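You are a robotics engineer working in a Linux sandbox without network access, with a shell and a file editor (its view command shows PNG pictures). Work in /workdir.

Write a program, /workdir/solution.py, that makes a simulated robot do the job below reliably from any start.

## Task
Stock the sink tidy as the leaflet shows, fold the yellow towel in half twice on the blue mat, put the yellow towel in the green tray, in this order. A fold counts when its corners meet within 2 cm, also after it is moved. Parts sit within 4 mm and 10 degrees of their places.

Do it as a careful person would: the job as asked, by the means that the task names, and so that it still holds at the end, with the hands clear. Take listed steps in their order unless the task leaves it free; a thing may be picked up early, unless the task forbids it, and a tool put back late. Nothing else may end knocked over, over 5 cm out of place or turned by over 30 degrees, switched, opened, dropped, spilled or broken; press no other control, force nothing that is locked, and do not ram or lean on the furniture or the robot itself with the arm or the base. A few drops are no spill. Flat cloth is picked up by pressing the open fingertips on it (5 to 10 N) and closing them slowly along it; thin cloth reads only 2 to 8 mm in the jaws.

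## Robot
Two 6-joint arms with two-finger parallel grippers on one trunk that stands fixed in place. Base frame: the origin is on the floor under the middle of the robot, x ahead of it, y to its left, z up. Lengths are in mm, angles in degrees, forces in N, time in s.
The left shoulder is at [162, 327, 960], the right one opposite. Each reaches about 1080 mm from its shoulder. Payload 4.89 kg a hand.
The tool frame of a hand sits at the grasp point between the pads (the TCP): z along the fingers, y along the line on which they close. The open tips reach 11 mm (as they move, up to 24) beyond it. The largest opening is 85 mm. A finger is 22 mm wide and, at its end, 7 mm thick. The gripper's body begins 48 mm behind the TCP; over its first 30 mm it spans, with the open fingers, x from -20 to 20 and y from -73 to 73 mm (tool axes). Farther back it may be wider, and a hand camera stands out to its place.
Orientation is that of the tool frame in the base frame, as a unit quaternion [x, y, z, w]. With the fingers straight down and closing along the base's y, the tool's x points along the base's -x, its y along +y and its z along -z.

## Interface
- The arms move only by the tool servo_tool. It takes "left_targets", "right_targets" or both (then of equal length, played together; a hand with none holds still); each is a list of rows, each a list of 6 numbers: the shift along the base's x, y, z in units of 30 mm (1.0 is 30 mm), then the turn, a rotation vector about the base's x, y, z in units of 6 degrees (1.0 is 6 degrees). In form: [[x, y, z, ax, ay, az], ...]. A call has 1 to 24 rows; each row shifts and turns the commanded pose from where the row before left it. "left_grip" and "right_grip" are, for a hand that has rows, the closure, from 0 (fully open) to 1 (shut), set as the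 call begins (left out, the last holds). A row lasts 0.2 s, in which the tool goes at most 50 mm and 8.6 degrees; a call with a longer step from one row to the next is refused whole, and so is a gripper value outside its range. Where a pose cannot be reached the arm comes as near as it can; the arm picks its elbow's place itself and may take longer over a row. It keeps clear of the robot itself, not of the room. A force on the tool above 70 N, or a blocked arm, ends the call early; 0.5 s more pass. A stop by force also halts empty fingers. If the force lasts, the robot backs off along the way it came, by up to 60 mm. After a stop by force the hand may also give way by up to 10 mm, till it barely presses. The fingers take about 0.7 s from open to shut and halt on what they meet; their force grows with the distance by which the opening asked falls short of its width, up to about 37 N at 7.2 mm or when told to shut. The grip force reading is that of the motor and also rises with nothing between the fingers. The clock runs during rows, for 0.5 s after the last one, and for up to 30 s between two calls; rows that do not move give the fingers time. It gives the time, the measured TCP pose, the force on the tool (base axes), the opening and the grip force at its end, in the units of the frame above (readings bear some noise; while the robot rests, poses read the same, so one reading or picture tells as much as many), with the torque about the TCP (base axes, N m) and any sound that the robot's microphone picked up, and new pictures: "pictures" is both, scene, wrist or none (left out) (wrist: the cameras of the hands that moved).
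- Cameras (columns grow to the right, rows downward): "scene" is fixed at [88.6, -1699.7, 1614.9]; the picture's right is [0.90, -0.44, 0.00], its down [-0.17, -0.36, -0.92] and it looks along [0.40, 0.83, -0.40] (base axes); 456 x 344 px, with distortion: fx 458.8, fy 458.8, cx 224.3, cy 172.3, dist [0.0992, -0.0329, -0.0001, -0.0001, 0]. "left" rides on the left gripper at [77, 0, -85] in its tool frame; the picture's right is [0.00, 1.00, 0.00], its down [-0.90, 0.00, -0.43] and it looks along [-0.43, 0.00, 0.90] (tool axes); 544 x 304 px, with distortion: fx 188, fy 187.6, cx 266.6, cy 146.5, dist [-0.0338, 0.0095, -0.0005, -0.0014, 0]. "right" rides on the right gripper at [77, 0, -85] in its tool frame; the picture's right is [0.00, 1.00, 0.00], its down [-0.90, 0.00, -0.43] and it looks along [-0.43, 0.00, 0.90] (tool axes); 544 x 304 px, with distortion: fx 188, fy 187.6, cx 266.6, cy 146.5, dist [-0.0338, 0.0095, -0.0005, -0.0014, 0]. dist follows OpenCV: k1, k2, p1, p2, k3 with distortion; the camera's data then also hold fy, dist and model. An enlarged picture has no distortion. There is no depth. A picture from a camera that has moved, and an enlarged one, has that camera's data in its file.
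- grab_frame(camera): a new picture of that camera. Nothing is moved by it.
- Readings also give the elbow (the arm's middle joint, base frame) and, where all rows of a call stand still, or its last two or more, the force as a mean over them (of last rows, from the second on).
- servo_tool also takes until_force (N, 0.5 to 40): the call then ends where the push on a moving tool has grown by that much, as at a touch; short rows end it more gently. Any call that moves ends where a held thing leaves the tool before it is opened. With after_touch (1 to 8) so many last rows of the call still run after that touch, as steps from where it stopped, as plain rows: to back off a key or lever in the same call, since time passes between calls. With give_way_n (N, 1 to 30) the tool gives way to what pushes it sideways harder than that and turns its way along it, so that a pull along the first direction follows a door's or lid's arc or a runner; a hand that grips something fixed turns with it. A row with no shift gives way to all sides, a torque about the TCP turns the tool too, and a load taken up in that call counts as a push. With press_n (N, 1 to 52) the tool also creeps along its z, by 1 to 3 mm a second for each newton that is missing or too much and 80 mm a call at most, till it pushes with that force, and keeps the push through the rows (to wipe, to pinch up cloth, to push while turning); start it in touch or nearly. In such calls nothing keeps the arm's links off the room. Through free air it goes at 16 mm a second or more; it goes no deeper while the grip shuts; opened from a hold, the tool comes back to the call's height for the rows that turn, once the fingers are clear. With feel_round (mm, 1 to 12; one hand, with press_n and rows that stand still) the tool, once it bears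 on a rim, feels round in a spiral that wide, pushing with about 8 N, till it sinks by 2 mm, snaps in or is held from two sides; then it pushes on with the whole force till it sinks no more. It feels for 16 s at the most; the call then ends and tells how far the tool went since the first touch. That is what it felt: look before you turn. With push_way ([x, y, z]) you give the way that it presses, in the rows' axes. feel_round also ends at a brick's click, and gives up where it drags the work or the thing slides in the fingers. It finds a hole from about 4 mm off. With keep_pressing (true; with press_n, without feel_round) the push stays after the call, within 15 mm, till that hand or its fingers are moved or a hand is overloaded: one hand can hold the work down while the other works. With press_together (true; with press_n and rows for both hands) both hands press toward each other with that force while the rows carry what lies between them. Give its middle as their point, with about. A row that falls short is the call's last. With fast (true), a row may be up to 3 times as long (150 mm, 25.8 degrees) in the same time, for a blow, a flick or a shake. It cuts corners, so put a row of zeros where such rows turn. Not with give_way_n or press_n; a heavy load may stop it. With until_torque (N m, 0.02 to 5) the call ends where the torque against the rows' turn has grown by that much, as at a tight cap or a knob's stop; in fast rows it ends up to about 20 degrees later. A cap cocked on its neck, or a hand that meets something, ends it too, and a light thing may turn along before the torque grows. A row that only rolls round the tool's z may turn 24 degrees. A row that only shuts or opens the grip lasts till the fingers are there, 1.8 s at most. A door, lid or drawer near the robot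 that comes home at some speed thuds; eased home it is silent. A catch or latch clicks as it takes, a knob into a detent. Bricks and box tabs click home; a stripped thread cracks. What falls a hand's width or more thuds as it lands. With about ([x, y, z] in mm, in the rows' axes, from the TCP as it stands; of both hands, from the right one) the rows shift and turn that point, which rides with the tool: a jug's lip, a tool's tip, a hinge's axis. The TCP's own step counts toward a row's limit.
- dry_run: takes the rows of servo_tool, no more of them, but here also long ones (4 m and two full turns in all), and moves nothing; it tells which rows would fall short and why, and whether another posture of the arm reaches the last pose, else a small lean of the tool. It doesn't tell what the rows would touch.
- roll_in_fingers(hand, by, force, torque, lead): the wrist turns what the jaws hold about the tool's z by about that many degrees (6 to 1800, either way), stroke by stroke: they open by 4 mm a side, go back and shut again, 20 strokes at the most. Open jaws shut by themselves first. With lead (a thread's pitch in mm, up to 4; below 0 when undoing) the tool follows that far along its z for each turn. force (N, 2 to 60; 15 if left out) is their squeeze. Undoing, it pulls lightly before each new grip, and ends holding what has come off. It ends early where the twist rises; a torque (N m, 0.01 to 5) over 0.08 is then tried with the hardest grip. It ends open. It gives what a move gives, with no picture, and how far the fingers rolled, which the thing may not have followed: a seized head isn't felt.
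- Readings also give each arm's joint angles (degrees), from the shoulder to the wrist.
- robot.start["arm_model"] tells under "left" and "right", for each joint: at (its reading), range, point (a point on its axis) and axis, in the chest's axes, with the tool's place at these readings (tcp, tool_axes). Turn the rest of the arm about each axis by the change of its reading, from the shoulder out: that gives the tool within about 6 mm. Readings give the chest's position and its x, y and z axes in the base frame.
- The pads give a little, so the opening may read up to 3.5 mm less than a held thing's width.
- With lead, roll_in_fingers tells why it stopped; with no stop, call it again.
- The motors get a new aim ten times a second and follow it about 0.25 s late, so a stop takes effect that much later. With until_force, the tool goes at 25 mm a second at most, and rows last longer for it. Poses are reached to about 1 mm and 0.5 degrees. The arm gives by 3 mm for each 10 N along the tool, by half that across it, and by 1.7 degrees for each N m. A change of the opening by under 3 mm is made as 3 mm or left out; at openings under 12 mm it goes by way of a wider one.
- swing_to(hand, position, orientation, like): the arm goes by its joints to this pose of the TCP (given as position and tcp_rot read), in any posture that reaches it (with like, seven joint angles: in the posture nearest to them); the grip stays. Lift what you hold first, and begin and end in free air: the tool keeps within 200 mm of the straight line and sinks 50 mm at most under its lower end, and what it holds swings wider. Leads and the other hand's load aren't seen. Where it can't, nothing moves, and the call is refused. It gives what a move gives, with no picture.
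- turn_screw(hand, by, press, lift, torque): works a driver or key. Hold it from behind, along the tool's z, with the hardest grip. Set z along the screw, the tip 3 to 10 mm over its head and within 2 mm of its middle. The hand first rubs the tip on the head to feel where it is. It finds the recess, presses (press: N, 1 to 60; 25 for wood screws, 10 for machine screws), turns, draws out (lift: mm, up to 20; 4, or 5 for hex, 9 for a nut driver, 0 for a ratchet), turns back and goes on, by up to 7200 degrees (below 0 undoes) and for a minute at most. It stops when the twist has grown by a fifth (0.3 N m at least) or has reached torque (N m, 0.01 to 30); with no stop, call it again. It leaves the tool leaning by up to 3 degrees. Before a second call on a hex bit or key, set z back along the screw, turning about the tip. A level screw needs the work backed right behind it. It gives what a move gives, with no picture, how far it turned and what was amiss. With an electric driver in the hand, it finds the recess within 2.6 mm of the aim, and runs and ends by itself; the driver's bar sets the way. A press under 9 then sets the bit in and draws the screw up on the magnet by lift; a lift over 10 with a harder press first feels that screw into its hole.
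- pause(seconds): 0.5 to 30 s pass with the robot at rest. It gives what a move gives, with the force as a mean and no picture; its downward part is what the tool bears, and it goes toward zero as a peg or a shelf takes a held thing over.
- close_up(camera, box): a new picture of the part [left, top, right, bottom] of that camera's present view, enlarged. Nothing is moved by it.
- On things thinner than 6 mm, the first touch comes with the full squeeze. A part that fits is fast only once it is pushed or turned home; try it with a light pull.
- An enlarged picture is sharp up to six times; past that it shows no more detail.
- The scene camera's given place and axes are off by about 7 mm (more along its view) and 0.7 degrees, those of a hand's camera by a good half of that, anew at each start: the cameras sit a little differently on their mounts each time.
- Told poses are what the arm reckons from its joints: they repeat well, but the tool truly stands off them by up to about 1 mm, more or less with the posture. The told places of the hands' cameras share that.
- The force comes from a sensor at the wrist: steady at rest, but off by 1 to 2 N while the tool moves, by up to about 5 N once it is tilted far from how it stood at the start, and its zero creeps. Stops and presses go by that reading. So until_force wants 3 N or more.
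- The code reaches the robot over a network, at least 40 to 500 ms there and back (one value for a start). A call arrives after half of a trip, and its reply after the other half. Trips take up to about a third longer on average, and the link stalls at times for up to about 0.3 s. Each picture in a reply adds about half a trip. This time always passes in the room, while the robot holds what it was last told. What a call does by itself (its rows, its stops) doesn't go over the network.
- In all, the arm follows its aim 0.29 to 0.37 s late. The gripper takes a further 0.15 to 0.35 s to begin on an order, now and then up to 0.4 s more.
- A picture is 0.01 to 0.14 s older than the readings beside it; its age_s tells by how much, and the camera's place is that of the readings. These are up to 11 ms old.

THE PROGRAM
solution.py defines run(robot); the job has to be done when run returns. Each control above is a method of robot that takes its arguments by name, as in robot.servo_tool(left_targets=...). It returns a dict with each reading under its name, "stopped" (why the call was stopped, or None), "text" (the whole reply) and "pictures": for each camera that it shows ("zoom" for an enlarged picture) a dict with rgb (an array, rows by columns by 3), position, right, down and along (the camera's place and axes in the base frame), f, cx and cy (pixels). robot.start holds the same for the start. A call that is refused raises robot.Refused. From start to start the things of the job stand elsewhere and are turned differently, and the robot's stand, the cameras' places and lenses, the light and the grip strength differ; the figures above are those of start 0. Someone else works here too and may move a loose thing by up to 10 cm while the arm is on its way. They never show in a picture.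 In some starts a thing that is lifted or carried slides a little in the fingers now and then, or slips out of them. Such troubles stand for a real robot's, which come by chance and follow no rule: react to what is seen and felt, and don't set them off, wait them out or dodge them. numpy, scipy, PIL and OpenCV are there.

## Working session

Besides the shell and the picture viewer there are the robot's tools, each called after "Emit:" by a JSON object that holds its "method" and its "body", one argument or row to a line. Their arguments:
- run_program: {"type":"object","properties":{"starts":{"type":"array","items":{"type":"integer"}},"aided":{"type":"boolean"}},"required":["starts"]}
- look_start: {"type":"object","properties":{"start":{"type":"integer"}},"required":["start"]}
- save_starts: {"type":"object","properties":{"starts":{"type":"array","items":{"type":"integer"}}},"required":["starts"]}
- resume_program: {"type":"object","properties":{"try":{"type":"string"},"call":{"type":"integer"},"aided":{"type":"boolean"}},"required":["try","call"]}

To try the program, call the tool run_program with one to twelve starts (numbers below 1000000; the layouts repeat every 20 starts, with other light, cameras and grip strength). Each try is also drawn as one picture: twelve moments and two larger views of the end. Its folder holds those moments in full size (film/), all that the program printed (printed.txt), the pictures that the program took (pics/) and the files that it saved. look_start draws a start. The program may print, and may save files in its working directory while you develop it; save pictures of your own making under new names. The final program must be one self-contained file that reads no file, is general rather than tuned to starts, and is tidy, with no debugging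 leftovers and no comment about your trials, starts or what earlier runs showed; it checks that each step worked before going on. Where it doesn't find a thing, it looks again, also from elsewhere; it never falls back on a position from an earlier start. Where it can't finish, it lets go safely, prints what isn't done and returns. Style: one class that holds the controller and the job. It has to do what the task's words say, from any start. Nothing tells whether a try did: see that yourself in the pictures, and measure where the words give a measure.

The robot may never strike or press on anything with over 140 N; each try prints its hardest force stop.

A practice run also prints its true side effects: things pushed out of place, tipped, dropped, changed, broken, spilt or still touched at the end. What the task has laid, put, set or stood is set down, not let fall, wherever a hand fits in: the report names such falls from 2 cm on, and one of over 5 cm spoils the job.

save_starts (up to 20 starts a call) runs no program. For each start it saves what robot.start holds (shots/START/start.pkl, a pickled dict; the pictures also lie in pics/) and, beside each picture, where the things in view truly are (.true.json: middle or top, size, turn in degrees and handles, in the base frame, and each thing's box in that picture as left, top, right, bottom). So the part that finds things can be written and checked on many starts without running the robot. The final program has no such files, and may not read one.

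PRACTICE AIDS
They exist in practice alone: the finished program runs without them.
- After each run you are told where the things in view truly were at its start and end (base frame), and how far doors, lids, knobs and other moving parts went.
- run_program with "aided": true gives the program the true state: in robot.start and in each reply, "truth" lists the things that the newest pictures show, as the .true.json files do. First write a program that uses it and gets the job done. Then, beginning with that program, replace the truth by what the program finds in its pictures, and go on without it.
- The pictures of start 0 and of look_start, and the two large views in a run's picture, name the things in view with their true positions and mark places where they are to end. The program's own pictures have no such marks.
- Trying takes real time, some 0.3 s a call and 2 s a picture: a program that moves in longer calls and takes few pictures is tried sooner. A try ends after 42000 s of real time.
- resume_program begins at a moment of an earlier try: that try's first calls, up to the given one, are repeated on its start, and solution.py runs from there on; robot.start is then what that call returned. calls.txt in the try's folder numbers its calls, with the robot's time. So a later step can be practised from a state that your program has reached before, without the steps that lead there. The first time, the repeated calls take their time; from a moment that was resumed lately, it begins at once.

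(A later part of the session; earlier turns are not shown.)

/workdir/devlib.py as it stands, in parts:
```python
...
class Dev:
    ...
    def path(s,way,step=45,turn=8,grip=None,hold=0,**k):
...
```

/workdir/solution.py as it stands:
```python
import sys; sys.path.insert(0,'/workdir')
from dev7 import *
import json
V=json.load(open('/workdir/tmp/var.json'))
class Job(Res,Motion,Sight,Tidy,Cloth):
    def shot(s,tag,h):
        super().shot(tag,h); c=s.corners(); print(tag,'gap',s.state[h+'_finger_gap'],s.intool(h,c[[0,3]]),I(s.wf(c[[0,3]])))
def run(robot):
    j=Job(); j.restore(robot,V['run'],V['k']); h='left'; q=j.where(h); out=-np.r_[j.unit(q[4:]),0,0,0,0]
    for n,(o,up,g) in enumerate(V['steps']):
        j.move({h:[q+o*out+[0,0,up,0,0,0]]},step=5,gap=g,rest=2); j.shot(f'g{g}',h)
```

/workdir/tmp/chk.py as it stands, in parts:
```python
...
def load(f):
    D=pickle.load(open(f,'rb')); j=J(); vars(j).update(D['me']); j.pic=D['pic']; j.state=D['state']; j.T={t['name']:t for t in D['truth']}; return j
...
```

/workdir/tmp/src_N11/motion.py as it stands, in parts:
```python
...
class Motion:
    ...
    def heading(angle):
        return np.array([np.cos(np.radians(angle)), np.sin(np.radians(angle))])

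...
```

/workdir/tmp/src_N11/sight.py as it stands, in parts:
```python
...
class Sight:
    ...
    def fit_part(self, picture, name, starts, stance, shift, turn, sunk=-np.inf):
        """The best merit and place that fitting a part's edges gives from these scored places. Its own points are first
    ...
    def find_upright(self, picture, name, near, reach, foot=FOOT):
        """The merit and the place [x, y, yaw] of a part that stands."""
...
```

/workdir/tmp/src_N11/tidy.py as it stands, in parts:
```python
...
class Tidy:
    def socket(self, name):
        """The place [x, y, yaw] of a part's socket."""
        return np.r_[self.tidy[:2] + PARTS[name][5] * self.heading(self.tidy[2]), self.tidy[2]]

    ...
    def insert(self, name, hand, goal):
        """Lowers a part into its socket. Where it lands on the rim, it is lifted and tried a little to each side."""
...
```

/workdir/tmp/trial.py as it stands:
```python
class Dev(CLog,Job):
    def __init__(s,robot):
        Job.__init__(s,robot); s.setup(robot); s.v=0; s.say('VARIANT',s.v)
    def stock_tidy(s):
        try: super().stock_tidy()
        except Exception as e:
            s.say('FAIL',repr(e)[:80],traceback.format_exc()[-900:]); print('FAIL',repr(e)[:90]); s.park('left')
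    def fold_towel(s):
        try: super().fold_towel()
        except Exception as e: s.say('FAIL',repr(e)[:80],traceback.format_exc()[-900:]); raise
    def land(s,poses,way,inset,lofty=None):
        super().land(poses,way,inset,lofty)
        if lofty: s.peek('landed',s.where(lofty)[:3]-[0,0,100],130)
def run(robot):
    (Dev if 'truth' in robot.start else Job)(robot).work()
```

```bash
cd /workdir; sed -n '/def snap/,$p' src/sight.py; cat tmp/chk.py | head -40
```

```text
    def snap(self, picture, outline, put, start, spans):
        """The parameters within about `spans` of `start` that lay an outline best on the edges, and its contrast."""
        steps = [np.linspace(-span, span, 7) if span else [0.0] for span in spans]
        grid = np.stack(np.meshgrid(*steps), -1).reshape(-1, len(spans))
        best = np.array(start, float)
        for shrink in 0.5 ** np.arange(int(np.log2(spans[0] / 0.2)) + 1):
            tries = best + grid * shrink
            scores = self.contrast(picture, outline, put, tries, spans[0] * shrink / 4)
            best = tries[np.argmax(scores)]
        return best, scores.max()

    def calibrate(self, hand):
        """Finds how the camera sits off its given place by where it shows the pads of the open fingers."""
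        rot, tcp = self.tool(hand)
        inner = self.state[hand + "_finger_gap"] / 2 + 0.2
        strokes = []
        for y, thick in ((inner, 6.15), (-inner, -6.15)):
            strokes += [[(-11.35, y, -22), (-11.35, y, 4)], [(-5, y, 10.8), (5, y, 10.8)],
                        [(11.35, y + thick, -22), (11.35, y + thick, 4)]]
            strokes += [[(10, y + 0.25 * thick, 8.15), (10, y + 0.85 * thick, 8.15)]] * 5
        outline = self.lines(*strokes, pitch=1.0)
        picture = self.look(hand, rot.apply([(15, 58, 20), (15, -58, 20), (0, 0, -45)]) + tcp, raw=True)

        def put(points, tries):
            seen = rot.apply(points) + tcp - picture["position"] - rot.apply(tries[:, :3])[:, None]
            return picture["position"] + seen - np.radians(tries[:, 3, None, None]) * np.cross(picture["along"], seen)

        roughs = [self.snap(picture, outline, put, np.zeros(4), (span, span, span, 0))[0] for span in (3, 6, 11)]
        fits = [self.snap(picture, outline, put, rough, (2, 2, 2, 1)) for rough in roughs]
        self.mounts[hand] = max(self.mounts[hand], *fits, key=lambda mount: mount[1] - np.linalg.norm(mount[0]) / 200)

    def look(self, hand, points=None, raw=False):
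        """A picture of that hand's camera, enlarged to show the points, with the camera's true place."""
        rot, tcp = self.tool(hand)
        if points is None:
            picture = self.robot.grab_frame(camera=hand)["pictures"][hand]
        else:
            lens = self.robot.start["pictures"][hand]
            then = Rot.from_quat(self.robot.start[hand + "_tcp_rot"]) * rot.inv()
            pixels = self.project(lens, then.apply(np.asarray(points) - tcp) + self.robot.start[hand + "_position"])
            limit = lens["rgb"].shape[1::-1]
            low = np.clip(pixels.min(0) - 4, 0, np.subtract(limit, 30))
            high = np.clip(pixels.max(0) + 4, low + 30, limit)
            picture = self.robot.close_up(camera=hand, box=[int(v) for v in (*low, *high)])["pictures"]["zoom"]
        mount = np.zeros(4) if raw else self.mounts[hand][0]
        roll = Rot.from_rotvec(np.multiply(picture["along"], mount[3]), degrees=True)
        picture = dict(picture, position=picture["position"] + rot.apply(mount[:3]), hand=hand,
                       right=roll.apply(picture["right"]), down=roll.apply(picture["down"]),
                       clear=np.ones(picture["rgb"].shape[:2], np.float32))
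        half = self.state[hand + "_finger_gap"] / 2
        tip = TIP + 1 - 13 * (half / 42.5) ** 2
        finger = [(12, half - 1, half + 8, tip), (14, half - 1, half + 19, tip - 12), (22, half - 1, half + 45, -45)]
        for side, levels in () if raw else ((1, finger), (-1, finger), (1, [(25, -85, 85, -38), (25, -85, 85, -65)])):
            corners = [(i * x, side * y, z) for x, *ys, z in levels for y in ys for i in (1, -1)]
            self.hide(picture, rot.apply(corners) + tcp)
        return picture

    def hide(self, picture, corners):
        """Marks the part of a picture that a body with these corners covers."""
        cv2.fillConvexPoly(picture["clear"], cv2.convexHull(self.project(picture, corners).astype(np.int32)), 0.0)

    @staticmethod
    def shares(rgb):
        """For each colour's name, how surely each pixel has it."""
        def features(colour):
            level = np.log(np.asarray(colour, np.float32) + 10)
            return np.stack([1.5 * (level[..., 0] - level[..., 1]), level[..., 2] - level[..., 1],
                             0.25 * level.mean(-1)], -1)

        seen = features(cv2.GaussianBlur(rgb, (0, 0), 0.8))
        off = np.array([np.min([((seen - features(c)) ** 2).sum(-1) for c in shades], 0)
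                        for shades in COLOURS.values()])
        weights = np.exp(-(off - off.min(0)) / 0.008)
        return dict(zip(COLOURS, (weights / weights.sum(0)).astype(np.float32)))

    def tint(self, picture, names):
        """How surely each pixel of a picture has one of these colours."""
        if "shares" not in picture:
            picture["shares"] = self.shares(picture["rgb"] * self.gains[picture["hand"]])
        return picture["clear"] * sum(picture["shares"][name] for name in names)

    def balance(self, picture):
        """Takes a camera's colour cast from how it shows the open fingers, and then more finely from the mat."""
        def match(colour, pixels, most):
            gains = colour / np.median(pixels.reshape(-1, 3) + 0.1, 0)
            self.gains[picture["hand"]] = np.clip(gains / gains.mean(), 1 - most, 1 + most).astype(np.float32)
            picture.pop("shares", None)

        if picture["hand"] not in self.gains:
            rot, tcp = self.tool(picture["hand"])
            pads = [rot.apply([(11.4, side * 45.7, z) for z in range(-20, 5)]) + tcp for side in (1, -1)]
            match(FINGER, self.sample(picture["rgb"], self.project(picture, pads)), 0.035)
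        mat = picture["rgb"][self.tint(picture, ["mat"]) > 0.8]
        if len(mat) > 5000:
            match(COLOURS["mat"][0], mat, 0.08)

    @staticmethod
    def ring(z, radius, ratio=None, middle=0.0):
        """The corners of a level circle, or of a rectangle that lies across the x axis."""
        if ratio:
            return np.array([(middle + i * ratio * radius, j * radius, z)
                             for i, j in ((1, 1), (1, -1), (-1, -1), (-1, 1), (1, 1))])
        angles = np.linspace(0, 2 * np.pi, 25)
        return np.c_[middle + radius * np.cos(angles), radius * np.sin(angles), z + 0 * angles]

    def search(self, picture, colours, inside, outside, near, reach, turns, least=1.0):
        """Places [x, y, yaw] on the mat about `near`, with their scores and the best first, where points `inside`
        show the colours and those `outside` don't. The share `least` of them should be in view."""
        layers = np.dstack([cv2.GaussianBlur(self.tint(picture, colours), (0, 0), 1.5), picture["clear"]])
        steps = np.arange(-reach, reach + 1, 4.0)
        tries = near + np.stack(np.meshgrid(steps, steps, turns), -1).reshape(-1, 3)
        on_mat = (tries[:, :2] - self.origin) @ np.c_[self.back, self.aside]
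        tries = tries[(np.abs(on_mat - (205, 0)) < (215, 490)).all(1)]
        a, b = (np.vstack([self.sample(layers, self.project(picture, self.placed(points, some))).mean(1)
                           for some in np.array_split(tries, len(turns))]) for points in (inside, outside))
        scores = a[:, 0] / np.maximum(a[:, 1], least) - b[:, 0] / np.maximum(b[:, 1], 0.2)
        while True:
            best = tries[np.argmax(scores)]
            yield best, scores.max()
            scores[np.linalg.norm((tries - best)[:, :2], axis=1) < 7 + reach / 10] = -1

    def part_outline(self, name, eye, sunk):
        """Those edges of a part that are seen from `eye`, both in the part's own frame. It may stand so deep in a
        socket."""
        ratio, profile = PARTS[name][1:3]
        strokes = [self.ring(z, r, ratio) for z, r in profile]
        if ratio:
            strokes += list(np.stack(strokes, 1)[:4])
        else:
            across = self.unit([eye[1], -eye[0], 0])
            strokes += [[side * r * across + [0, 0, z] for z, r in profile] for side in (1, -1)]
        points, ways = self.lines(*strokes, pitch=2.5)
        x, y, z = (points + np.linspace(0.004, 0.6, 120)[:, None, None] * (eye - points)).transpose(2, 0, 1)
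        out = np.maximum(np.abs(x) / ratio, np.abs(y)) if ratio else np.hypot(x, y)
        hidden = out < np.interp(z, *np.transpose(profile), left=-1, right=-1) - 0.3
        hidden |= (z < sunk) & (out > self.extent(name)[1] / 2 + 1)
        return points[~hidden.any(0)], ways[~hidden.any(0)]

    @staticmethod
    def extent(name):
        """A part's thickness, width and height."""
        ratio, profile = PARTS[name][1:3]
        wide = 2 * max(r for _, r in profile)
        return wide * (ratio or 1), wide, profile[-1][0]

    def fit_part(self, picture, name, starts, stance, shift, turn, sunk=-np.inf):
        """The best merit and place that fitting a part's edges gives from these scored places. Its own points are first
        rotated by `stance` and shifted; `turn` tells whether its yaw is to be fitted."""
        fits = []
        for place, score in starts:
            for span in (8, 2):
                eye = Rot.from_euler("z", -place[2], degrees=True).apply(picture["position"] - [*place[:2], 0])
                points, ways = map(stance.apply, self.part_outline(name, stance.inv().apply(eye - shift), sunk))
                place, contrast = self.snap(picture, (points + shift, ways), self.placed, place,
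                                            (span, span, 1.5 * span * turn))
            fits.append((score + 2 * contrast, place))
        return max(fits, key=lambda fit: fit[0])

    def find_upright(self, picture, name, near, reach, foot=FOOT):
        """The merit and the place [x, y, yaw] of a part that stands."""
        colours, ratio, profile = PARTS[name][:3]
        wide = self.extent(name)[1] / 2
        top = max(z for z, r in profile if r == wide)
        levels = (12, 78) if name == "bottle" else (top,)
        inside = np.vstack([self.ring(foot + z, wide * k, ratio)[:-1:1 if ratio else 3]
                            for z in levels for k in (0.5, 0.85)])
        outside = self.lines(self.ring(foot + top, wide + 9, ratio), pitch=6)[0][::1 if ratio else 2]
        toward = (picture["position"][:2] - near[:2]) @ np.c_[self.heading(near[2]), self.heading(near[2] + 90)]
        outside[outside[:, :2] @ toward > 0, 2] = foot
        turns = np.arange(-80, 91, 10) if ratio and reach > 20 else [0]
        starts = self.search(picture, colours, inside, outside, near, reach, turns)
        sunk = FOOT + PARTS[name][6] - SEAT if foot == SEAT else -np.inf
        return self.fit_part(picture, name, itertools.islice(starts, 4), Rot.identity(), foot * UP, bool(ratio), sunk)

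    def find_lying(self, picture, name, near, reach):
        """The merit and the place [x, y, bearing of its top] of a part that lies on its side."""
        (thick, wide, high), (colours, ratio, profile) = self.extent(name), PARTS[name][:3]
        shares = {"bottle": (0.06, 0.2, 0.58, 0.7), "brush": (0.45, 0.7, 0.9), "block": (0.1, 0.4, 0.7)}
        level = FOOT + thick * (1 if ratio else 0.6)
        inside = np.array([((share - 0.5) * high, k * np.interp(share * high, *np.transpose(profile)), level)
                           for share in shares.get(name, (0.15, 0.5, 0.85)) for k in (-0.75, 0, 0.75)])
        outside = self.lines(self.ring(FOOT + thick / 2, wide / 2 + 10, (high + 20) / (wide + 20)), pitch=14)[0]
        found = self.search(picture, ["blue"] if name == "block" else colours, inside, outside, near, reach,
                            np.arange(0, 360, 15))
        starts = [(place + [*self.heading(place[2]) * inside[:, 0].mean() * turn / 90, turn], score)
                  for place, score in itertools.islice(found, 3) for turn in (0, 90 if name == "soap" else 180)]
        return self.fit_part(picture, name, starts, Rot.from_euler("y", 90, degrees=True),
                             [-high / 2, 0, FOOT + thick / 2], True)

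    def tidy_outline(self):
        """The edges of the tidy's plate and of its sockets' rims, in its own frame."""
        strokes = [self.ring(FOOT + 5, 34, 141 / 34)]
        for _, ratio, profile, _, _, middle, rim, _ in PARTS.values():
            wide = max(r for _, r in profile)
            for extra in (1.4, 4.7):
                shape = ratio and (wide * ratio + extra) / (wide + extra)
                strokes.append(self.ring(FOOT + rim, wide + extra, shape, middle))
        return self.lines(*strokes, pitch=3)

    def find_tidy(self, picture, near):
        """The place [x, y, yaw] of the tidy, with its x towards the bottle's socket, or None."""
        inside = np.array([(x, y, FOOT + 5) for x in np.linspace(-132, 132, 12) for y in (-28, 28)])
        outside = self.lines(self.ring(FOOT + 5, 42, 3.55), pitch=24)[0]
        turns = np.arange(-88, 90, 4)
        place, score = next(self.search(picture, ("white", "glare"), inside, outside, near, 150, turns, 0.8))
        outline = self.tidy_outline()
        along, across, turn = (a.reshape(-1, 1)
                               for a in np.meshgrid(np.arange(-110, 111, 2), np.arange(-6, 7, 2), [-1.5, 0, 1.5]))
        shifts = np.c_[along * self.heading(place[2]) + across * self.heading(place[2] + 90), turn]
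        fits = []
        for flip in (0, 180):
            tries = place + shifts + [0, 0, flip]
            rough = tries[np.argmax(self.contrast(picture, outline, self.placed, tries, 1.2))]
            fits.append(self.snap(picture, outline, self.placed, rough, (3, 3, 1.5)))
        place, contrast = max(fits, key=lambda fit: fit[1])
        return place if score > 0.3 and contrast > 0.15 else None

    def view(self, hand, spot, height, yaw, gap=85.0):
        """Points a hand's camera at a spot on the table, with the fingertips about so high above it."""
        leans = np.arange(-24.0, 60, 4)[:, None] * self.unit(np.subtract(spot[:2], [60, 420 * SIDE[hand]]))
        poses = np.c_[np.tile([*spot[:2], TABLE + height, yaw], (len(leans), 1)), leans]
        rots = self.rotation(poses)
        eye, ray = rots.apply([77, 0, -109]), rots.apply([-0.258, 0, 0.966])
        poses[:, :2] -= eye[:, :2] + ray[:, :2] * ((height + eye[:, 2]) / np.maximum(-ray[:, 2], 0.3))[:, None]
        free, slack = self.room(hand, poses, gap)
        other = np.tile(self.where(OTHER[hand]), (len(poses), 1))
        apart = self.apart(*((poses, other) if hand == "left" else (other, poses)), gap)
        cost = np.degrees(np.arccos(-ray[:, 2])) + np.linalg.norm(leans, axis=1)
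        cost += 4 * np.maximum(0, 20 - np.min([free, slack, apart], 0))
        self.travel(hand, poses[np.argmin(cost)], gap)

    def survey(self):
        """Looks over the table from high up and maps its colours. Finds the mat and the two trays on it."""
        cell, corner = 4.0, np.array([100.0, -1100.0])
        grid = np.dstack([*np.meshgrid(np.arange(330) * cell + corner[0], np.arange(520) * cell + corner[1]),
                          np.full((520, 330), TABLE)])
        names = (["mat"], ["green", "moss"], ["brown", "pink"])
        total, weight = np.zeros((*grid.shape[:2], len(names) + 1)), np.zeros((*grid.shape[:2], 1))
        self.move({hand: [np.r_[self.where(hand)[:2], 1120, self.where(hand)[3:]]] for hand in HANDS}, gap=85)
        for count, (x, y, lean) in enumerate(((530, -50, -10), (660, -50, 18), (640, 200, 10), (640, -300, 10))):
            self.move({hand: [self.pose((x, y + 250 * SIDE[hand]), 1130, 0, (lean, 0))] for hand in HANDS}, rest=1)
            for hand in HANDS:
                if count == 0:
                    self.calibrate(hand)
                picture = self.look(hand)
                self.balance(picture)
                brightness = picture["rgb"].mean(-1, np.float32)
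                layers = np.dstack([self.tint(picture, colours) for colours in names] + [brightness])
                pixels = self.project(picture, grid)
                away = np.linalg.norm((grid - picture["position"]) / 500, axis=-1)
                share = (self.sample(picture["clear"], pixels) / away ** 4)[..., None]
                seen = self.sample(layers, pixels)
                at_rim = self.sample(layers, self.project(picture, grid + 26 * UP))
                seen[..., 1] = np.minimum(seen[..., 1], at_rim[..., 1])
                total += share * seen
                weight += share
            mat, green, brown, light = np.moveaxis(total / np.maximum(weight, 1e-9), -1, 0)
            box = self.patch(self.within_mat(mat > 0.5, grid), grid, 1500, join=True)
            if count == 0 or box is None:
                continue
            middle, angle, (long, wide) = box
            along, across = self.heading(angle), self.heading(angle + 90)
            u, v = (grid[..., :2] - middle) @ along, (grid[..., :2] - middle) @ across
            on_mat = (np.abs(u) < long / 2 + 10) & (np.abs(v) < wide / 2 + 10)
            trays = [self.patch(cv2.dilate(colour * on_mat, np.ones((2, 2))) > 0.5, grid, 500)
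                     for colour in (green, brown)]
            if all(trays):
                break
        else:
            raise Trouble("the mat with its two trays was not found")
        beyond = [light[(np.abs(u) < long / 2) & (np.abs(side * v - wide / 2 - 130) < 80) & (weight[..., 0] > 0)]
                  for side in (1, -1)]
        side = middle @ across if abs(middle @ across) > 400 else np.median(beyond[0]) - np.median(beyond[1])
        self.back = across * np.sign(side)
        self.aside = self.left_of(self.back)
        self.near = "right" if self.back[1] > 0.5 else "left"
        self.origin = middle - self.back * wide / 2
        for k, (depth, height) in enumerate(((425, 60), (450, 120), (480, 190), (510, 270))):
            self.blocks[k] = (self.origin + self.back * (depth + 150), self.bearing(self.back), (300, 1200),
                              TABLE + height)
        self.blocks["green tray"] = (*trays[0], TABLE + 28)
        self.blocks["brown tray"] = (*trays[1], TABLE + 12)

    def within_mat(self, mask, grid):
        """That part of a map's mask which a frame of the mat's size holds most of."""
        edges, best = np.arange(-1800, 1800, 4.0), np.zeros_like(mask)
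        for angle in range(180):
            inside = mask
            for way, size in ((self.heading(angle + 90), 488), (self.heading(angle), 980)):
                run = grid[..., :2] @ way
                start = edges[np.convolve(np.histogram(run[inside], edges)[0], np.ones(size // 4), "valid").argmax()]
                inside = inside & (run >= start) & (run < start + size)
            best = inside if inside.sum() > best.sum() else best
        return best

    @staticmethod
    def patch(mask, grid, least, join=False):
        """The rectangle (middle, direction, size) round a map's largest patch, or round all that are large."""
        mask = cv2.morphologyEx(mask.astype(np.uint8), cv2.MORPH_OPEN, np.ones((3, 3)))
        _, labels, stats, _ = cv2.connectedComponentsWithStats(mask)
        areas = np.r_[0, stats[1:, cv2.CC_STAT_AREA]]
        if areas.max() < least:
            return None
        chosen = areas >= (areas.max() / 20 if join else areas.max())
        middle, size, angle = cv2.minAreaRect(grid[chosen[labels]][:, :2].astype(np.float32))
        return np.array(middle), angle + 90 * (size[1] > size[0]), (max(size), min(size))
# outlines and check_fold measures of all saved find_quad pictures
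import sys,glob,pickle,re,ast,numpy as np
sys.path[:0]=['/workdir','/workdir/src']
from tidy import *
from cloth import *
class J(Motion,Sight,Tidy,Cloth):
    def look_over(s,*a): pass
    def look_down(s,*a): return s.pic
def load(f):
    D=pickle.load(open(f,'rb')); j=J(); vars(j).update(D['me']); j.pic=D['pic']; j.state=D['state']; j.T={t['name']:t for t in D['truth']}; return j
if __name__=='__main__':
    ims=[]
    for f in sys.argv[1:]:
        j=load(f); m=np.array(j.T['yellow towel']['centre'][:2]); tv=j.top_view(j.pic,m,170)
        rgb=j.sample(j.pic['rgb'],j.project(j.pic,j.grid(m,170,TABLE+2)))[:,:,::-1].copy()
        for c in j.T['yellow towel']['own_corners']: cv2.circle(rgb,tuple(int(x) for x in np.array(c[:2])-m+170),2,(0,0,255),-1)
        ims.append(np.vstack([rgb,(tv*255).astype(np.uint8)]))
    cv2.imwrite('tmp/m.png',np.hstack(ims))
```

```bash
cd /workdir; ls runs/076_start487 | head -60; grep -n -i "trying\|not done" runs/076_start487/printed.txt | head; sed -n 1,70p runs/076_start487/calls.txt | cut -c1-110 | tail -45; cat tmp/pk.py | head -30
```

```text
001_calibratel.pkl
002_surveyl.pkl
003_calibrater.pkl
004_surveyr.pkl
005_surveyl.pkl
006_surveyr.pkl
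007_calibratel.pkl
008_overviewl.pkl
009_takel.pkl
010_putl.pkl
011_seatedl.pkl
012_takel.pkl
013_calibratel.pkl
014_overviewl.pkl
015_takel.pkl
016_calibratel.pkl
017_overviewl.pkl
018_takel.pkl
019_calibratel.pkl
020_overviewl.pkl
021_takel.pkl
022_calibratel.pkl
023_overviewl.pkl
024_takel.pkl
025_calibratel.pkl
026_overviewl.pkl
027_takel.pkl
028_calibratel.pkl
029_find_brinkl.pkl
030_spread_outl.pkl
031_spread_outl.pkl
032_straddlel.pkl
033_take_firstr.pkl
034_taut.png
035_lay_forward_hang.png
036_find_quadr.pkl
037_take_edgel.pkl
038_take_edger.pkl
039_sight_tailr.pkl
040_sight_taill.pkl
041_sight_tailr.pkl
042_sight_taill.pkl
043_find_quadr.pkl
044_scoop.png
045_fold_twicer.pkl
046_landed.png
047_find_quadr.pkl
048_find_quadr.pkl
049_find_trayr.pkl
050_scoop.png
051_put_in_tray_hang.png
052_put_in_tray_down.png
053_layoff.png
calls.txt
film
film.png
log.txt
pics
printed.txt
solution.py
1:Trying again: the brush slipped out of the fingers.
2:Trying again: the brush is no longer where it was.
3:Trying again: the brush is no longer where it was.
4:Trying again: the brush is no longer where it was.
5:Trying again: the brush is no longer where it was.
6:Trying again: the brush is no longer where it was.
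8:Not done: putting the towel into the green tray (CLog.find_quad() got an unexpected keyword argument 'in_tray').
26 42.5 s close_up
27 45.2 s servo_tool
28 45.3 s close_up
29 46.7 s servo_tool
30 49.5 s servo_tool
31 52.2 s servo_tool
32 55.3 s servo_tool
33 56.5 s servo_tool
34 58.0 s servo_tool
35 60.2 s servo_tool
36 60.3 s close_up
37 61.2 s close_up
38 69.7 s servo_tool
39 69.8 s close_up
40 71.1 s servo_tool
41 73.1 s servo_tool
42 73.2 s close_up
43 74.0 s close_up
44 81.4 s servo_tool
45 81.5 s close_up
46 82.9 s servo_tool
47 85.0 s servo_tool
48 85.2 s close_up
49 86.0 s close_up
50 93.8 s servo_tool
51 93.9 s close_up
52 95.3 s servo_tool
53 97.3 s servo_tool
54 97.5 s close_up
55 98.5 s close_up
56 106.3 s servo_tool
57 106.4 s close_up
58 107.8 s servo_tool
59 109.8 s servo_tool
60 109.9 s close_up
61 110.8 s close_up
62 119.5 s servo_tool
63 119.6 s close_up
64 121.0 s servo_tool
65 124.8 s servo_tool
66 129.1 s servo_tool
67 129.2 s close_up
68 130.0 s grab_frame
69 133.5 s servo_tool
70 133.6 s close_up
# pk.py cols height glob... : montage of pkl/png pictures (wrist pictures turned upright)
import sys,cv2,glob,pickle,numpy as np
cols,h=int(sys.argv[1]),int(sys.argv[2]); T=[]; w=int(h*1.5)
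for g in sys.argv[3:]:
    for f in sorted(glob.glob('/workdir/runs/'+g)):
        im=cv2.imread(f) if f.endswith('png') else pickle.load(open(f,'rb'))['pic']['rgb'][::-1,::-1,::-1]
        k=min(w/im.shape[1],h/im.shape[0]); im=cv2.resize(im,(int(im.shape[1]*k),int(im.shape[0]*k)),interpolation=cv2.INTER_AREA)
        im=np.pad(im,((0,h-im.shape[0]),(0,w-im.shape[1]),(0,0))).copy(); p=f.split('/')
        cv2.putText(im,p[3].replace('_start','/')+' '+p[-1][:-4],(3,12),0,.42,(255,255,255),1); T.append(im)
T+=[0*T[0]]*(-len(T)%cols); cv2.imwrite('/workdir/tmp/m.png',np.vstack([np.hstack(T[i:i+cols]) for i in range(0,len(T),cols)]))
```

```bash
cd /workdir; cat dev7.py; cat dev5.py | head -80; cat tmp/mk.py
```

```text
"""helpers for resumed cloth experiments"""
from dev6 import *
import glob,re,ast
class Res(CLog):
    def restore(s,robot,run,k=-1):
        s.setup(robot); D=pickle.load(open(sorted(glob.glob(f'/workdir/runs/{run}/[0-9]*.pkl'))[k],'rb')); vars(s).update(D['me'])
        for h,m in re.findall(r'mount (\w+) (\[.*?\])',open(f'/workdir/runs/{run}/log.txt').read()): s.mounts[h]=(np.array(ast.literal_eval(m)),0.5)
        if not hasattr(s,'lane'): s.lane=(np.array(ast.literal_eval(re.findall(r'LANE (.*)',open(f'/workdir/runs/{run}/log.txt').read())[0]))-s.origin)@s.aside
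        s.wait(0.5); s.robot.start=dict(s.state,pictures={h:robot.grab_frame(camera=h)['pictures'][h] for h in HANDS})
    def zoom(s,tag,p,half=120,cam='scene'):
        if cam=='scene':
            if not hasattr(s,'scene'): s.scene=s.robot.grab_frame(camera='scene')['pictures']['scene']
            u=s.project(s.scene,np.array(p,float)); r=half*s.scene['f']/np.linalg.norm(np.array(p)-s.scene['position'])
            z=s.robot.close_up(camera='scene',box=[int(u[0]-r),int(u[1]-r*.75),int(u[0]+r),int(u[1]+r*.75)])['pictures']['zoom']
        else: z=Sight.look(s,cam,s.ring(p[2],half)+[*p[:2],0])
        s.k+=1; cv2.imwrite(f'{s.k:03d}_{tag}.png',z['rgb'][:,:,::-1]); c=s.corners()
        if c is not None: s.say('ZOOM',tag,I(s.wf(c)),s.op,'t',s.state['t'],'call',s.calls); print(tag,I(s.wf(c)),s.state['t'],s.calls)
        return c
    def wait(s,t): s.state.update(s.robot.pause(seconds=t))
"""logging harness: uses truth only for printing"""
import sys; sys.path[:0]=['/workdir','/workdir/src']
from tidy import *
import pickle,traceback
I=lambda a: np.round(a).astype(int).tolist()
R1=lambda a: np.round(a,1).tolist()
NM=dict(zip(PARTS,('small dish soap bottle','wooden palm brush','black sink stopper','blue scouring block','pink soap bar')))
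class Spy:
    def __init__(s,robot,job): s.r=robot; s.job=job; s.start=robot.start; s.Refused=robot.Refused
    def __getattr__(s,k):
        def f(**a):
            r=getattr(s.r,k)(**a); s.job.calls+=1
            for t in r.get('truth') or []: s.job.T[t['name']]=t
            if r.get('truth') is not None and r.get('pictures'): s.job.truth=r['truth']
            if k=='servo_tool' and (r['stopped'] or 'feel_round' in a or 'sound' in r['text'] or 'reach' in r['text']):
                s.job.say('   !',r['t'],(r['stopped'] or '')[:70],[l[:200] for l in r['text'].split('\n') if not l.startswith(('left_','right_','t:','chest','left joints','right joints','stopped'))][:4])
            return r
        return f
class Log:
    def setup(s,robot):
        s.calls=0; s.T={}; s.k=0; s.truth=None; s.log=open('log.txt','w'); s.robot=Spy(robot,s); s.state=dict(robot.start); s.blocks={}; s.parts={}; s.homes={}; s.mounts={h:(np.zeros(4),-1) for h in HANDS}; s.gains={}
    def say(s,*a): print(*a,file=s.log,flush=True)
    def look(s,hand,points=None,raw=False):
        p=super().look(hand,points,raw); s.k+=1; who=sys._getframe(1).f_code.co_name
        f=sys._getframe(1)
        while who in('close_look','look_down','find_outlines','<listcomp>','find_tip','sight_ends','find_end','lies_at','<dictcomp>'): f=f.f_back; who=f.f_code.co_name
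        name=f'{s.k:03d}_{who}{hand[0]}'; p['name']=name
        pickle.dump({'pic':p,'state':{k:v for k,v in s.state.items() if k not in('pictures','arm_model')},'truth':s.truth,'me':{k:v for k,v in vars(s).items() if k in('near','back','aside','origin','blocks','tidy','parts','lane','gains','mounts')}},open(name+'.pkl','wb'))
        s.say(' pic',name,'call',s.calls); return p
    def move(s,ways,step=46,gap=None,**k):
        P=s.spread(ways,step); n=len(next(iter(P.values()))); g=gap if gap is not None else 30
        w=[(h[0],I([x.min() for x in s.room(h,P[h],g)])) for h in P]; ap=s.apart(*[P[h] if h in P else np.repeat(s.where(h)[None],n,0) for h in HANDS],g).min()
        r=super().move(ways,step,gap,**k); e=R1([np.linalg.norm((s.where(h)-ways[h][-1])[:3]) for h in ways])
        s.say('  mv',sys._getframe(1).f_code.co_name,s.state['t'],{h[0]:I(ways[h][-1]) for h in ways},w,'ap',round(ap),'err',e,'gap',[s.state[h+'_finger_gap'] for h in HANDS],(r or '')[:40])
        return r
    def err(s,name,place,add=0):
        t=s.T.get(name)
        if t is None or place is None: return place if place is None else I(place)
        d=place[:2]-t['centre'][:2]; a=s.heading(s.T['white sink tidy']['yaw']+90) if 'white sink tidy' in s.T else np.array([1,0])
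        return R1([d@a,d@[-a[1],a[0]],(place[2]-t['yaw']-90+90)%180-90])
    def find_upright(s,picture,name,near,reach,foot=FOOT):
        r=super().find_upright(picture,name,near,reach,foot); s.say('   part',name,s.err(NM[name],r[1]),'merit',round(float(r[0]),2)); return r
    def find_lying(s,picture,name,near,reach):
        r=super().find_lying(picture,name,near,reach); t=s.T.get(NM[name],{}); s.say('   lying',name,s.err(NM[name],r[1]),I(r[1]),'merit',round(float(r[0]),2),'tilt',t.get('tilt'),t.get('foot_top_z')); return r
    def find_tidy(s,*a):
        r=super().find_tidy(*a); s.say('   tidy',s.err('white sink tidy',r),'score',round(float(s.ct),2)); return r
    def see_socket(s,name,picture):
        try: super().see_socket(name,picture)
        finally:
            t=s.T.get('white sink tidy'); a=s.heading(t['yaw']+90); d=s.socket(name)[:2]-t['centre'][:2]
            s.say('   socket',name,R1([d@a-PARTS[name][5],d@[-a[1],a[0]],(s.tidy[2]-t['yaw'])%180-90]),round(float(s.ct),2))
    def survey(s):
        super().survey(); s.say('survey back',np.round(s.back,3),'origin',I(s.origin),{k:(I(v[0]),round(v[1]),I(v[2])) for k,v in s.blocks.items() if isinstance(k,str)},'')
    def take(s,name,hand):
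        r=super().take(name,hand); s.say('TOOK',name,r,s.state[hand+'_finger_gap'],s.state[hand+'_grasp_force']); return r
    def jaws(s,hands,gap,rows=1):
        super().jaws(hands,gap,rows); s.say('  jaws',gap,[(s.state[h+'_finger_gap'],s.state[h+'_grasp_force']) for h in hands])
    def bias(s):
        s.nb=getattr(s,'nb',0)+1; b=3*s.heading(s.nb*100); s.say('BIAS',R1(b)); return np.r_[b,0,0,0,0]
    def seated(s,name,hand):
        r=super().seated(name,hand); t=s.T.get(NM[name]); w=s.T.get('white sink tidy')
        if t and w:
            a=s.heading(w['yaw']+90); d=np.array(t['centre'][:2])-w['centre'][:2]; s.say('SEATED',name,r,R1([d@a-PARTS[name][5],d@[-a[1],a[0]]]),t['foot_top_z'],t['tilt'],'t',s.state['t'])
        return r
    def snap(s,*a):
        r=super().snap(*a); s.ct=r[1]; return r
    def calibrate(s,hand):
        super().calibrate(hand); s.say('   mount',hand,R1(s.mounts[hand][0]),round(float(s.mounts[hand][1]),2),round(float(s.ct),2))
"""solution.py = the built program + (when aided) logging and the trial's variants from tmp/trial.py"""
import subprocess,re
subprocess.run(['python3','/workdir/build.py','/workdir/tmp/built.py'],check=True)
s=open('/workdir/tmp/built.py').read().split('\n\ndef run(robot)')[0]
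for f in ('dev5.py','dev6.py','tmp/trial.py'):
    t=open('/workdir/'+f).read(); t=re.sub(r'^(from (tidy|cloth|dev\w+) import|import sys; sys.path).*\n','',t,flags=re.M); s+='\nimport sys\n'+t.replace('Trouble','RuntimeError').replace('Sight.look','Job.look')
open('/workdir/solution.py','w').write(s); compile(s,'s','exec')
```

```bash
cd /workdir; python3 tmp/pk.py 2 420 '076_start487/014*.pkl' '076_start487/015*.pkl' '076_start487/012*.pkl' '076_start487/018*.pkl'; grep -n "part brush\|lying\|tidy\|TOOK brush\|mv carry" runs/076_start487/log.txt | head -30 | cut -c1-170; python3 - <<'E'
import sys; sys.path.insert(0,'/workdir/tmp')
from chk import *
j=load('/workdir/runs/076_start487/015_takel.pkl')
print({k:v for k,v in j.T['wooden palm brush'].items() if k!='box'}); print(j.tidy, j.socket('brush'), j.parts)
E
```

```text
19:   tidy [-0.1, -0.5, -0.0] score 0.32
21:   part brush [1.0, -1.3, -0.0] merit 1.53
32:  mv carry 34.1 {'l': [905, 103, 856, -3, 6, 0]} [('l', [45, 36])] ap 426 err [0.6] gap [42.1, 85.3] 
46:   part brush [-0.4, -0.6, 0.2] merit 1.43
50:TOOK brush (0, 0) 49.3 39.0
52:  mv carry 56.5 {'l': [841, 107, 799, -3, 0, 0]} [('l', [18, 79])] ap 424 err [1.4] gap [42.1, 85.3] 
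58:   tidy [-0.2, -0.7, -0.3] score 0.3
59:   part brush [17.6, -17.0, -1.3] merit 1.37
63:   lying brush [18.7, -17.9, -53.2] [860, 97, 125] merit 1.42 tilt 15 [759.0, 834.0]
66:   part brush [-6.5, -9.1, -1.3] merit 0.62
72:   tidy [0.1, -0.7, -0.2] score 0.3
73:   part brush [17.5, -17.8, -1.2] merit 1.33
77:   lying brush [16.1, -9.6, -70.0] [858, 106, 108] merit 1.35 tilt 15 [759.0, 834.0]
80:   part brush [-4.2, -10.6, -1.2] merit 0.58
86:   tidy [0.1, -0.7, -0.2] score 0.3
87:   part brush [9.7, -17.6, -1.2] merit 1.37
91:   lying brush [19.0, -18.1, -53.6] [860, 97, 124] merit 1.42 tilt 15 [759.0, 834.0]
94:   part brush [-6.4, -9.2, -1.2] merit 0.55
100:   tidy [0.3, -0.8, -0.4] score 0.3
101:   part brush [12.8, -17.8, -1.4] merit 1.33
105:   lying brush [16.1, -8.9, -71.1] [858, 106, 107] merit 1.33 tilt 15 [759.0, 834.0]
108:   part brush [30.9, -2.8, -1.4] merit 0.57
114:   tidy [0.2, -0.8, -0.4] score 0.3
115:   part brush [17.6, -17.2, -1.4] merit 1.35
119:   lying brush [17.5, -11.4, -75.5] [859, 104, 103] merit 1.34 tilt 15 [759.0, 834.0]
122:   part brush [47.8, -14.6, -1.4] merit 0.64
124:FAIL RuntimeError('the brush is not in the tidy') Traceback (most recent call last):
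125:  File "solution.py", line 1929, in stock_tidy
126:    try: super().stock_tidy()
128:  File "solution.py", line 1007, in stock_tidy
{'name': 'wooden palm brush', 'centre': [842.0, 116.0, 796.0], 'size': [52.0, 52.0, 62.0], 'yaw': 88.0, 'tilt': 15, 'foot_top_z': [759.0, 834.0]}
[794.76396588 108.30943766  -3.29061127] [840.9876281  105.65179758  -3.29061127] {'bottle': array([903.84106204, 103.6072514 ,  -2.7989446 ]), 'brush': array([858.7238973 ,  98.09770711,  -3.29061127]), 'stopper': array([775.05723063, 201.43104045,  -3.29061127]), 'block': array([714.64056396, 205.01437378,  -3.16561127]), 'soap': array([658.7238973 , 207.93104045,  -3.41561127])}
```

View /workdir/tmp/m.png

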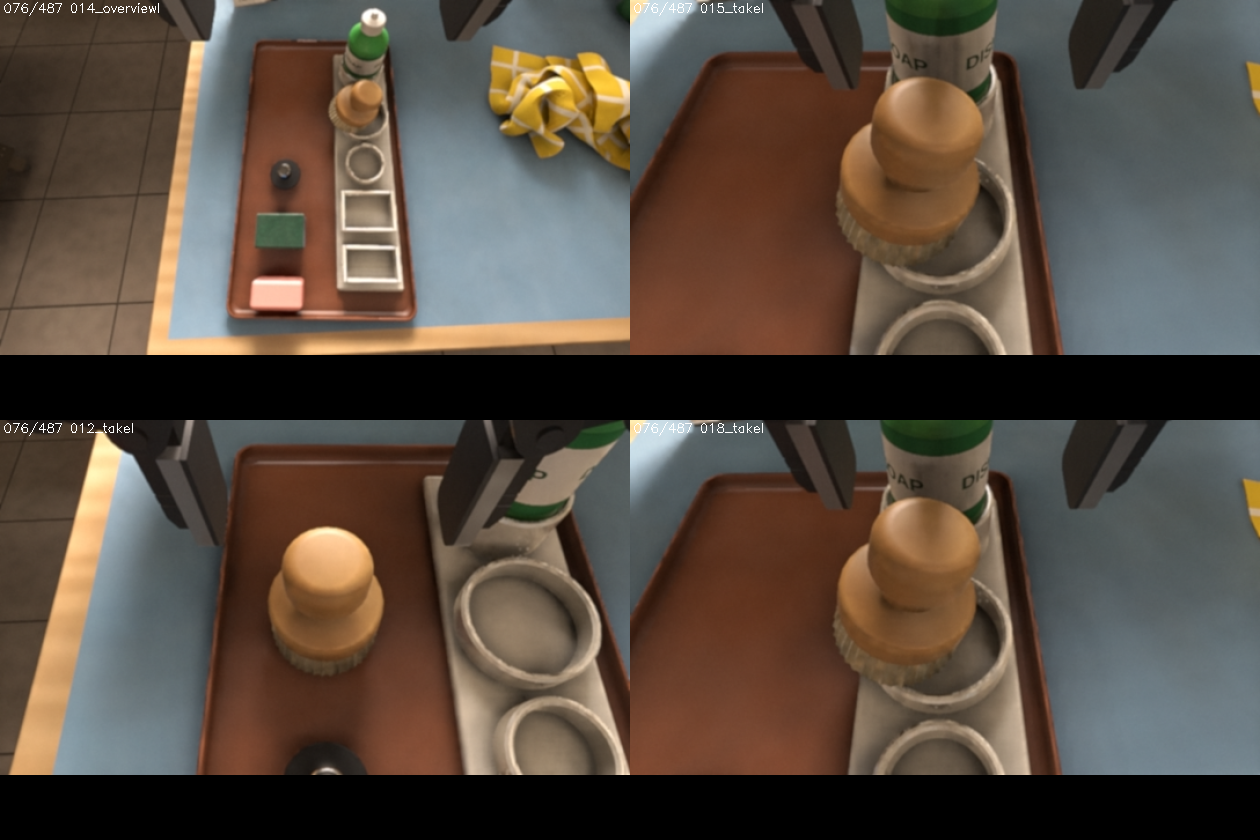

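```bash
cd /workdir; python3 - <<'E'
import sys,glob; sys.path.insert(0,'/workdir/tmp')
from chk import *
for f in sorted(glob.glob('/workdir/runs/076_start487/0[12]*.pkl')):
    if not ('take' in f or 'overview' in f) or int(f.split('/')[-1][:3]) not in range(14,22): continue
    j=load(f); t=np.array(j.T['wooden palm brush']['centre'][:2]); 
    out=[]
    for h in (0,7,15,20,25):
        m,p=j.find_upright(j.pic,'brush',j.socket('brush'),28,FOOT+h)
        out.append((h,round(float(m),2),np.round(p[:2]-t).tolist()))
    print(f[-18:],out)
E
grep -l "slipped out" runs/*/printed.txt | wc -l; grep -h "slipped out\|askew\|slid in" runs/0[5-8]*/printed.txt | sort | uniq -c; sed -n '/def travel/,/def park/p' src/motion.py
```

```text
/014_overviewl.pkl [(0, 1.37, [17.0, -18.0]), (7, 1.41, [14.0, -16.0]), (15, 1.37, [10.0, -14.0]), (20, 1.36, [8.0, -18.0]), (25, 1.35, [-5.0, -10.0])]
t487/015_takel.pkl [(0, 0.76, [-0.0, 7.0]), (7, 0.75, [31.0, -6.0]), (15, 0.83, [19.0, -8.0]), (20, 0.86, [-4.0, -6.0]), (25, 1.07, [11.0, -10.0])]
/017_overviewl.pkl [(0, 1.33, [10.0, -18.0]), (7, 1.39, [7.0, -16.0]), (15, 1.34, [3.0, -14.0]), (20, 1.35, [-3.0, -12.0]), (25, 1.35, [-5.0, -10.0])]
t487/018_takel.pkl [(0, 0.77, [-0.0, 7.0]), (7, 0.75, [6.0, 1.0]), (15, 0.85, [19.0, -7.0]), (20, 0.9, [21.0, -8.0]), (25, 1.07, [10.0, -10.0])]
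/020_overviewl.pkl [(0, 1.36, [9.0, -18.0]), (7, 1.42, [6.0, -16.0]), (15, 1.39, [1.0, -14.0]), (20, 1.37, [-1.0, -13.0]), (25, 1.38, [-3.0, -11.0])]
t487/021_takel.pkl [(0, 0.74, [19.0, -3.0]), (7, 0.8, [41.0, -16.0]), (15, 0.9, [-2.0, -11.0]), (20, 0.94, [21.0, -8.0]), (25, 1.03, [19.0, -10.0])]
20
      1 FAIL Trouble('the towel slipped out of the fingers')
      1 Trying again: the block sat askew.
      1 Trying again: the block slipped out of the fingers.
      1 Trying again: the brush slipped out of the fingers.
      3 Trying again: the soap sat askew.
      3 Trying again: the soap slipped out of the fingers.
      1 the block sat askew
      4 the bottle slipped out of the fingers
      2 the brush sat askew
      5 the brush slipped out of the fingers
    def travel(self, hand, goal, gap, least=0.0):
        """Takes an empty hand to a pose: over the things on the table, clear of the other arm and no lower than
        `least`."""
        now, other = self.where(hand), self.where(OTHER[hand])
        home = self.unit([60, 420 * SIDE[hand]] - (now + goal)[:2] / 2)
        bow = np.array([0, 0.8, 1, 0.8, 0])
        plans = []
        for rise, wide in sorted(np.ndindex(10, 3), key=sum):
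            z = max(least, min(now[2], goal[2])) + 35 * rise
            sloping = np.linspace(max(z, now[2]), max(z, goal[2]), 5)
            for heights in (sloping, sloping + 40 * bow, z):
                over = np.linspace(now, goal, 5) + 90 * wide * np.outer(bow, [*home, 0, 0, 0, 0])
                over[:, 2] = heights
                over = [q if slack > 8 else self.options(hand, q, None, gap)[0][0]
                        for q, slack in zip(over, self.arm(hand, over, gap)[2])]
                way = np.array([now, *over, goal])
                poses = np.linspace(way[:-1], way[1:], 10, axis=1).reshape(-1, 6)
                free, slack = self.room(hand, poses[10:-10], gap)
                pair = (poses, other[None]) if hand == "left" else (other[None], poses)
                apart = self.apart(*pair, gap)[1:-1]
                fault = max(0, 12 - free.min()) + max(0, 10 - apart.min()) + max(0, 2 - slack.min())
                plans.append((40 * fault + np.linalg.norm(np.diff(way[:, :3], axis=0), axis=1).sum(), way))
            if min(cost for cost, _ in plans) < np.abs(goal - now)[:3].sum() + 70 * (rise + wide):
                break
        way = min(plans, key=lambda plan: plan[0])[1]
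        bends = np.abs(np.diff(way, 2, axis=0)).max(1) > 1e-6
        way = [q for q, before, bend in zip(way[1:], way, [*bends, True]) if bend and np.abs(q - before).max() > 1]
        self.must(self.move({hand: way or [goal]}, gap=gap, rest=1))

    @staticmethod
    def must(stopped):
        """Insists that a move was not stopped."""
        if stopped and "left the tool" not in stopped:
            raise Trouble("a move ended early: " + stopped)

    def azimuth(self, hand, point):
        """The yaw at which the wrist is in the middle of its range."""
        return self.bearing(point[:2] - [60, 420 * SIDE[hand]]) + 8 * SIDE[hand]

    def park(self, hand):
```

```bash
cd /workdir; cat > tmp/perch.py <<'E'
import sys,glob,time; sys.path.insert(0,'/workdir/tmp')
from chk import *
PERCH=FOOT+21
def find_perched(self,picture,name,near):
    pivot=(PARTS[name][3]+6)*UP
    fits=[]
    merit,place=self.find_upright(picture,name,near,28,PERCH)
    for tilt,bearing in [(0,0)]+list(itertools.product((12,24),range(0,360,45))):
        stance=Rot.from_rotvec([*tilt*self.heading(bearing),0],degrees=True)
        starts=[(place+[dx,dy,0],0) for dx,dy in ((0,0),)]+[(near,0)]
        fits.append((*self.fit_part(picture,name,starts,stance,PERCH*UP+pivot-stance.apply(pivot),False),tilt,bearing))
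    return sorted(fits,key=lambda f:-f[0])[:3]
for f in sorted(glob.glob('/workdir/runs/076_start487/0[12]*.pkl')):
    if not ('take' in f or 'overview' in f) or int(f.split('/')[-1][:3]) not in range(14,28): continue
    j=load(f); t=np.array(j.T['wooden palm brush']['centre'][:2]); t0=time.time()
    print(f[-18:],[(round(float(m),2),np.round(p[:2]-t).tolist(),a,b) for m,p,a,b in find_perched(j,j.pic,'brush',j.socket('brush'))],round(time.time()-t0,1))
E
python3 tmp/perch.py
```

```text
/014_overviewl.pkl [(0.63, [9.0, -17.0], 12, 225), (0.58, [7.0, -18.0], 12, 180), (0.56, [14.0, -22.0], 24, 225)] 1.9
t487/015_takel.pkl [(0.26, [-0.0, 1.0], 12, 0), (0.2, [-9.0, -9.0], 12, 270), (0.2, [-10.0, -8.0], 24, 270)] 2.0
/017_overviewl.pkl [(0.63, [10.0, -17.0], 12, 225), (0.57, [6.0, -18.0], 12, 180), (0.56, [14.0, -22.0], 24, 225)] 1.9
t487/018_takel.pkl [(0.21, [31.0, -12.0], 24, 90), (0.2, [-9.0, -9.0], 12, 270), (0.2, [-10.0, -9.0], 24, 270)] 2.0
/020_overviewl.pkl [(0.63, [10.0, -17.0], 12, 225), (0.57, [6.0, -18.0], 12, 180), (0.55, [15.0, -22.0], 24, 225)] 1.9
t487/021_takel.pkl [(0.24, [-10.0, -7.0], 24, 270), (0.21, [31.0, -12.0], 24, 90), (0.21, [35.0, -14.0], 12, 270)] 2.0
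/023_overviewl.pkl [(0.61, [9.0, -17.0], 12, 225), (0.57, [7.0, -18.0], 12, 180), (0.55, [8.0, -17.0], 12, 270)] 1.9
t487/024_takel.pkl [(0.23, [-10.0, -8.0], 24, 270), (0.21, [-9.0, -7.0], 12, 270), (0.18, [-11.0, -7.0], 12, 315)] 2.0
/026_overviewl.pkl [(0.62, [10.0, -17.0], 12, 225), (0.57, [7.0, -18.0], 12, 180), (0.55, [14.0, -21.0], 24, 225)] 2.6
t487/027_takel.pkl [(0.26, [-0.0, 1.0], 12, 0), (0.21, [-11.0, -7.0], 24, 270), (0.2, [-9.0, -9.0], 12, 270)] 2.0
```

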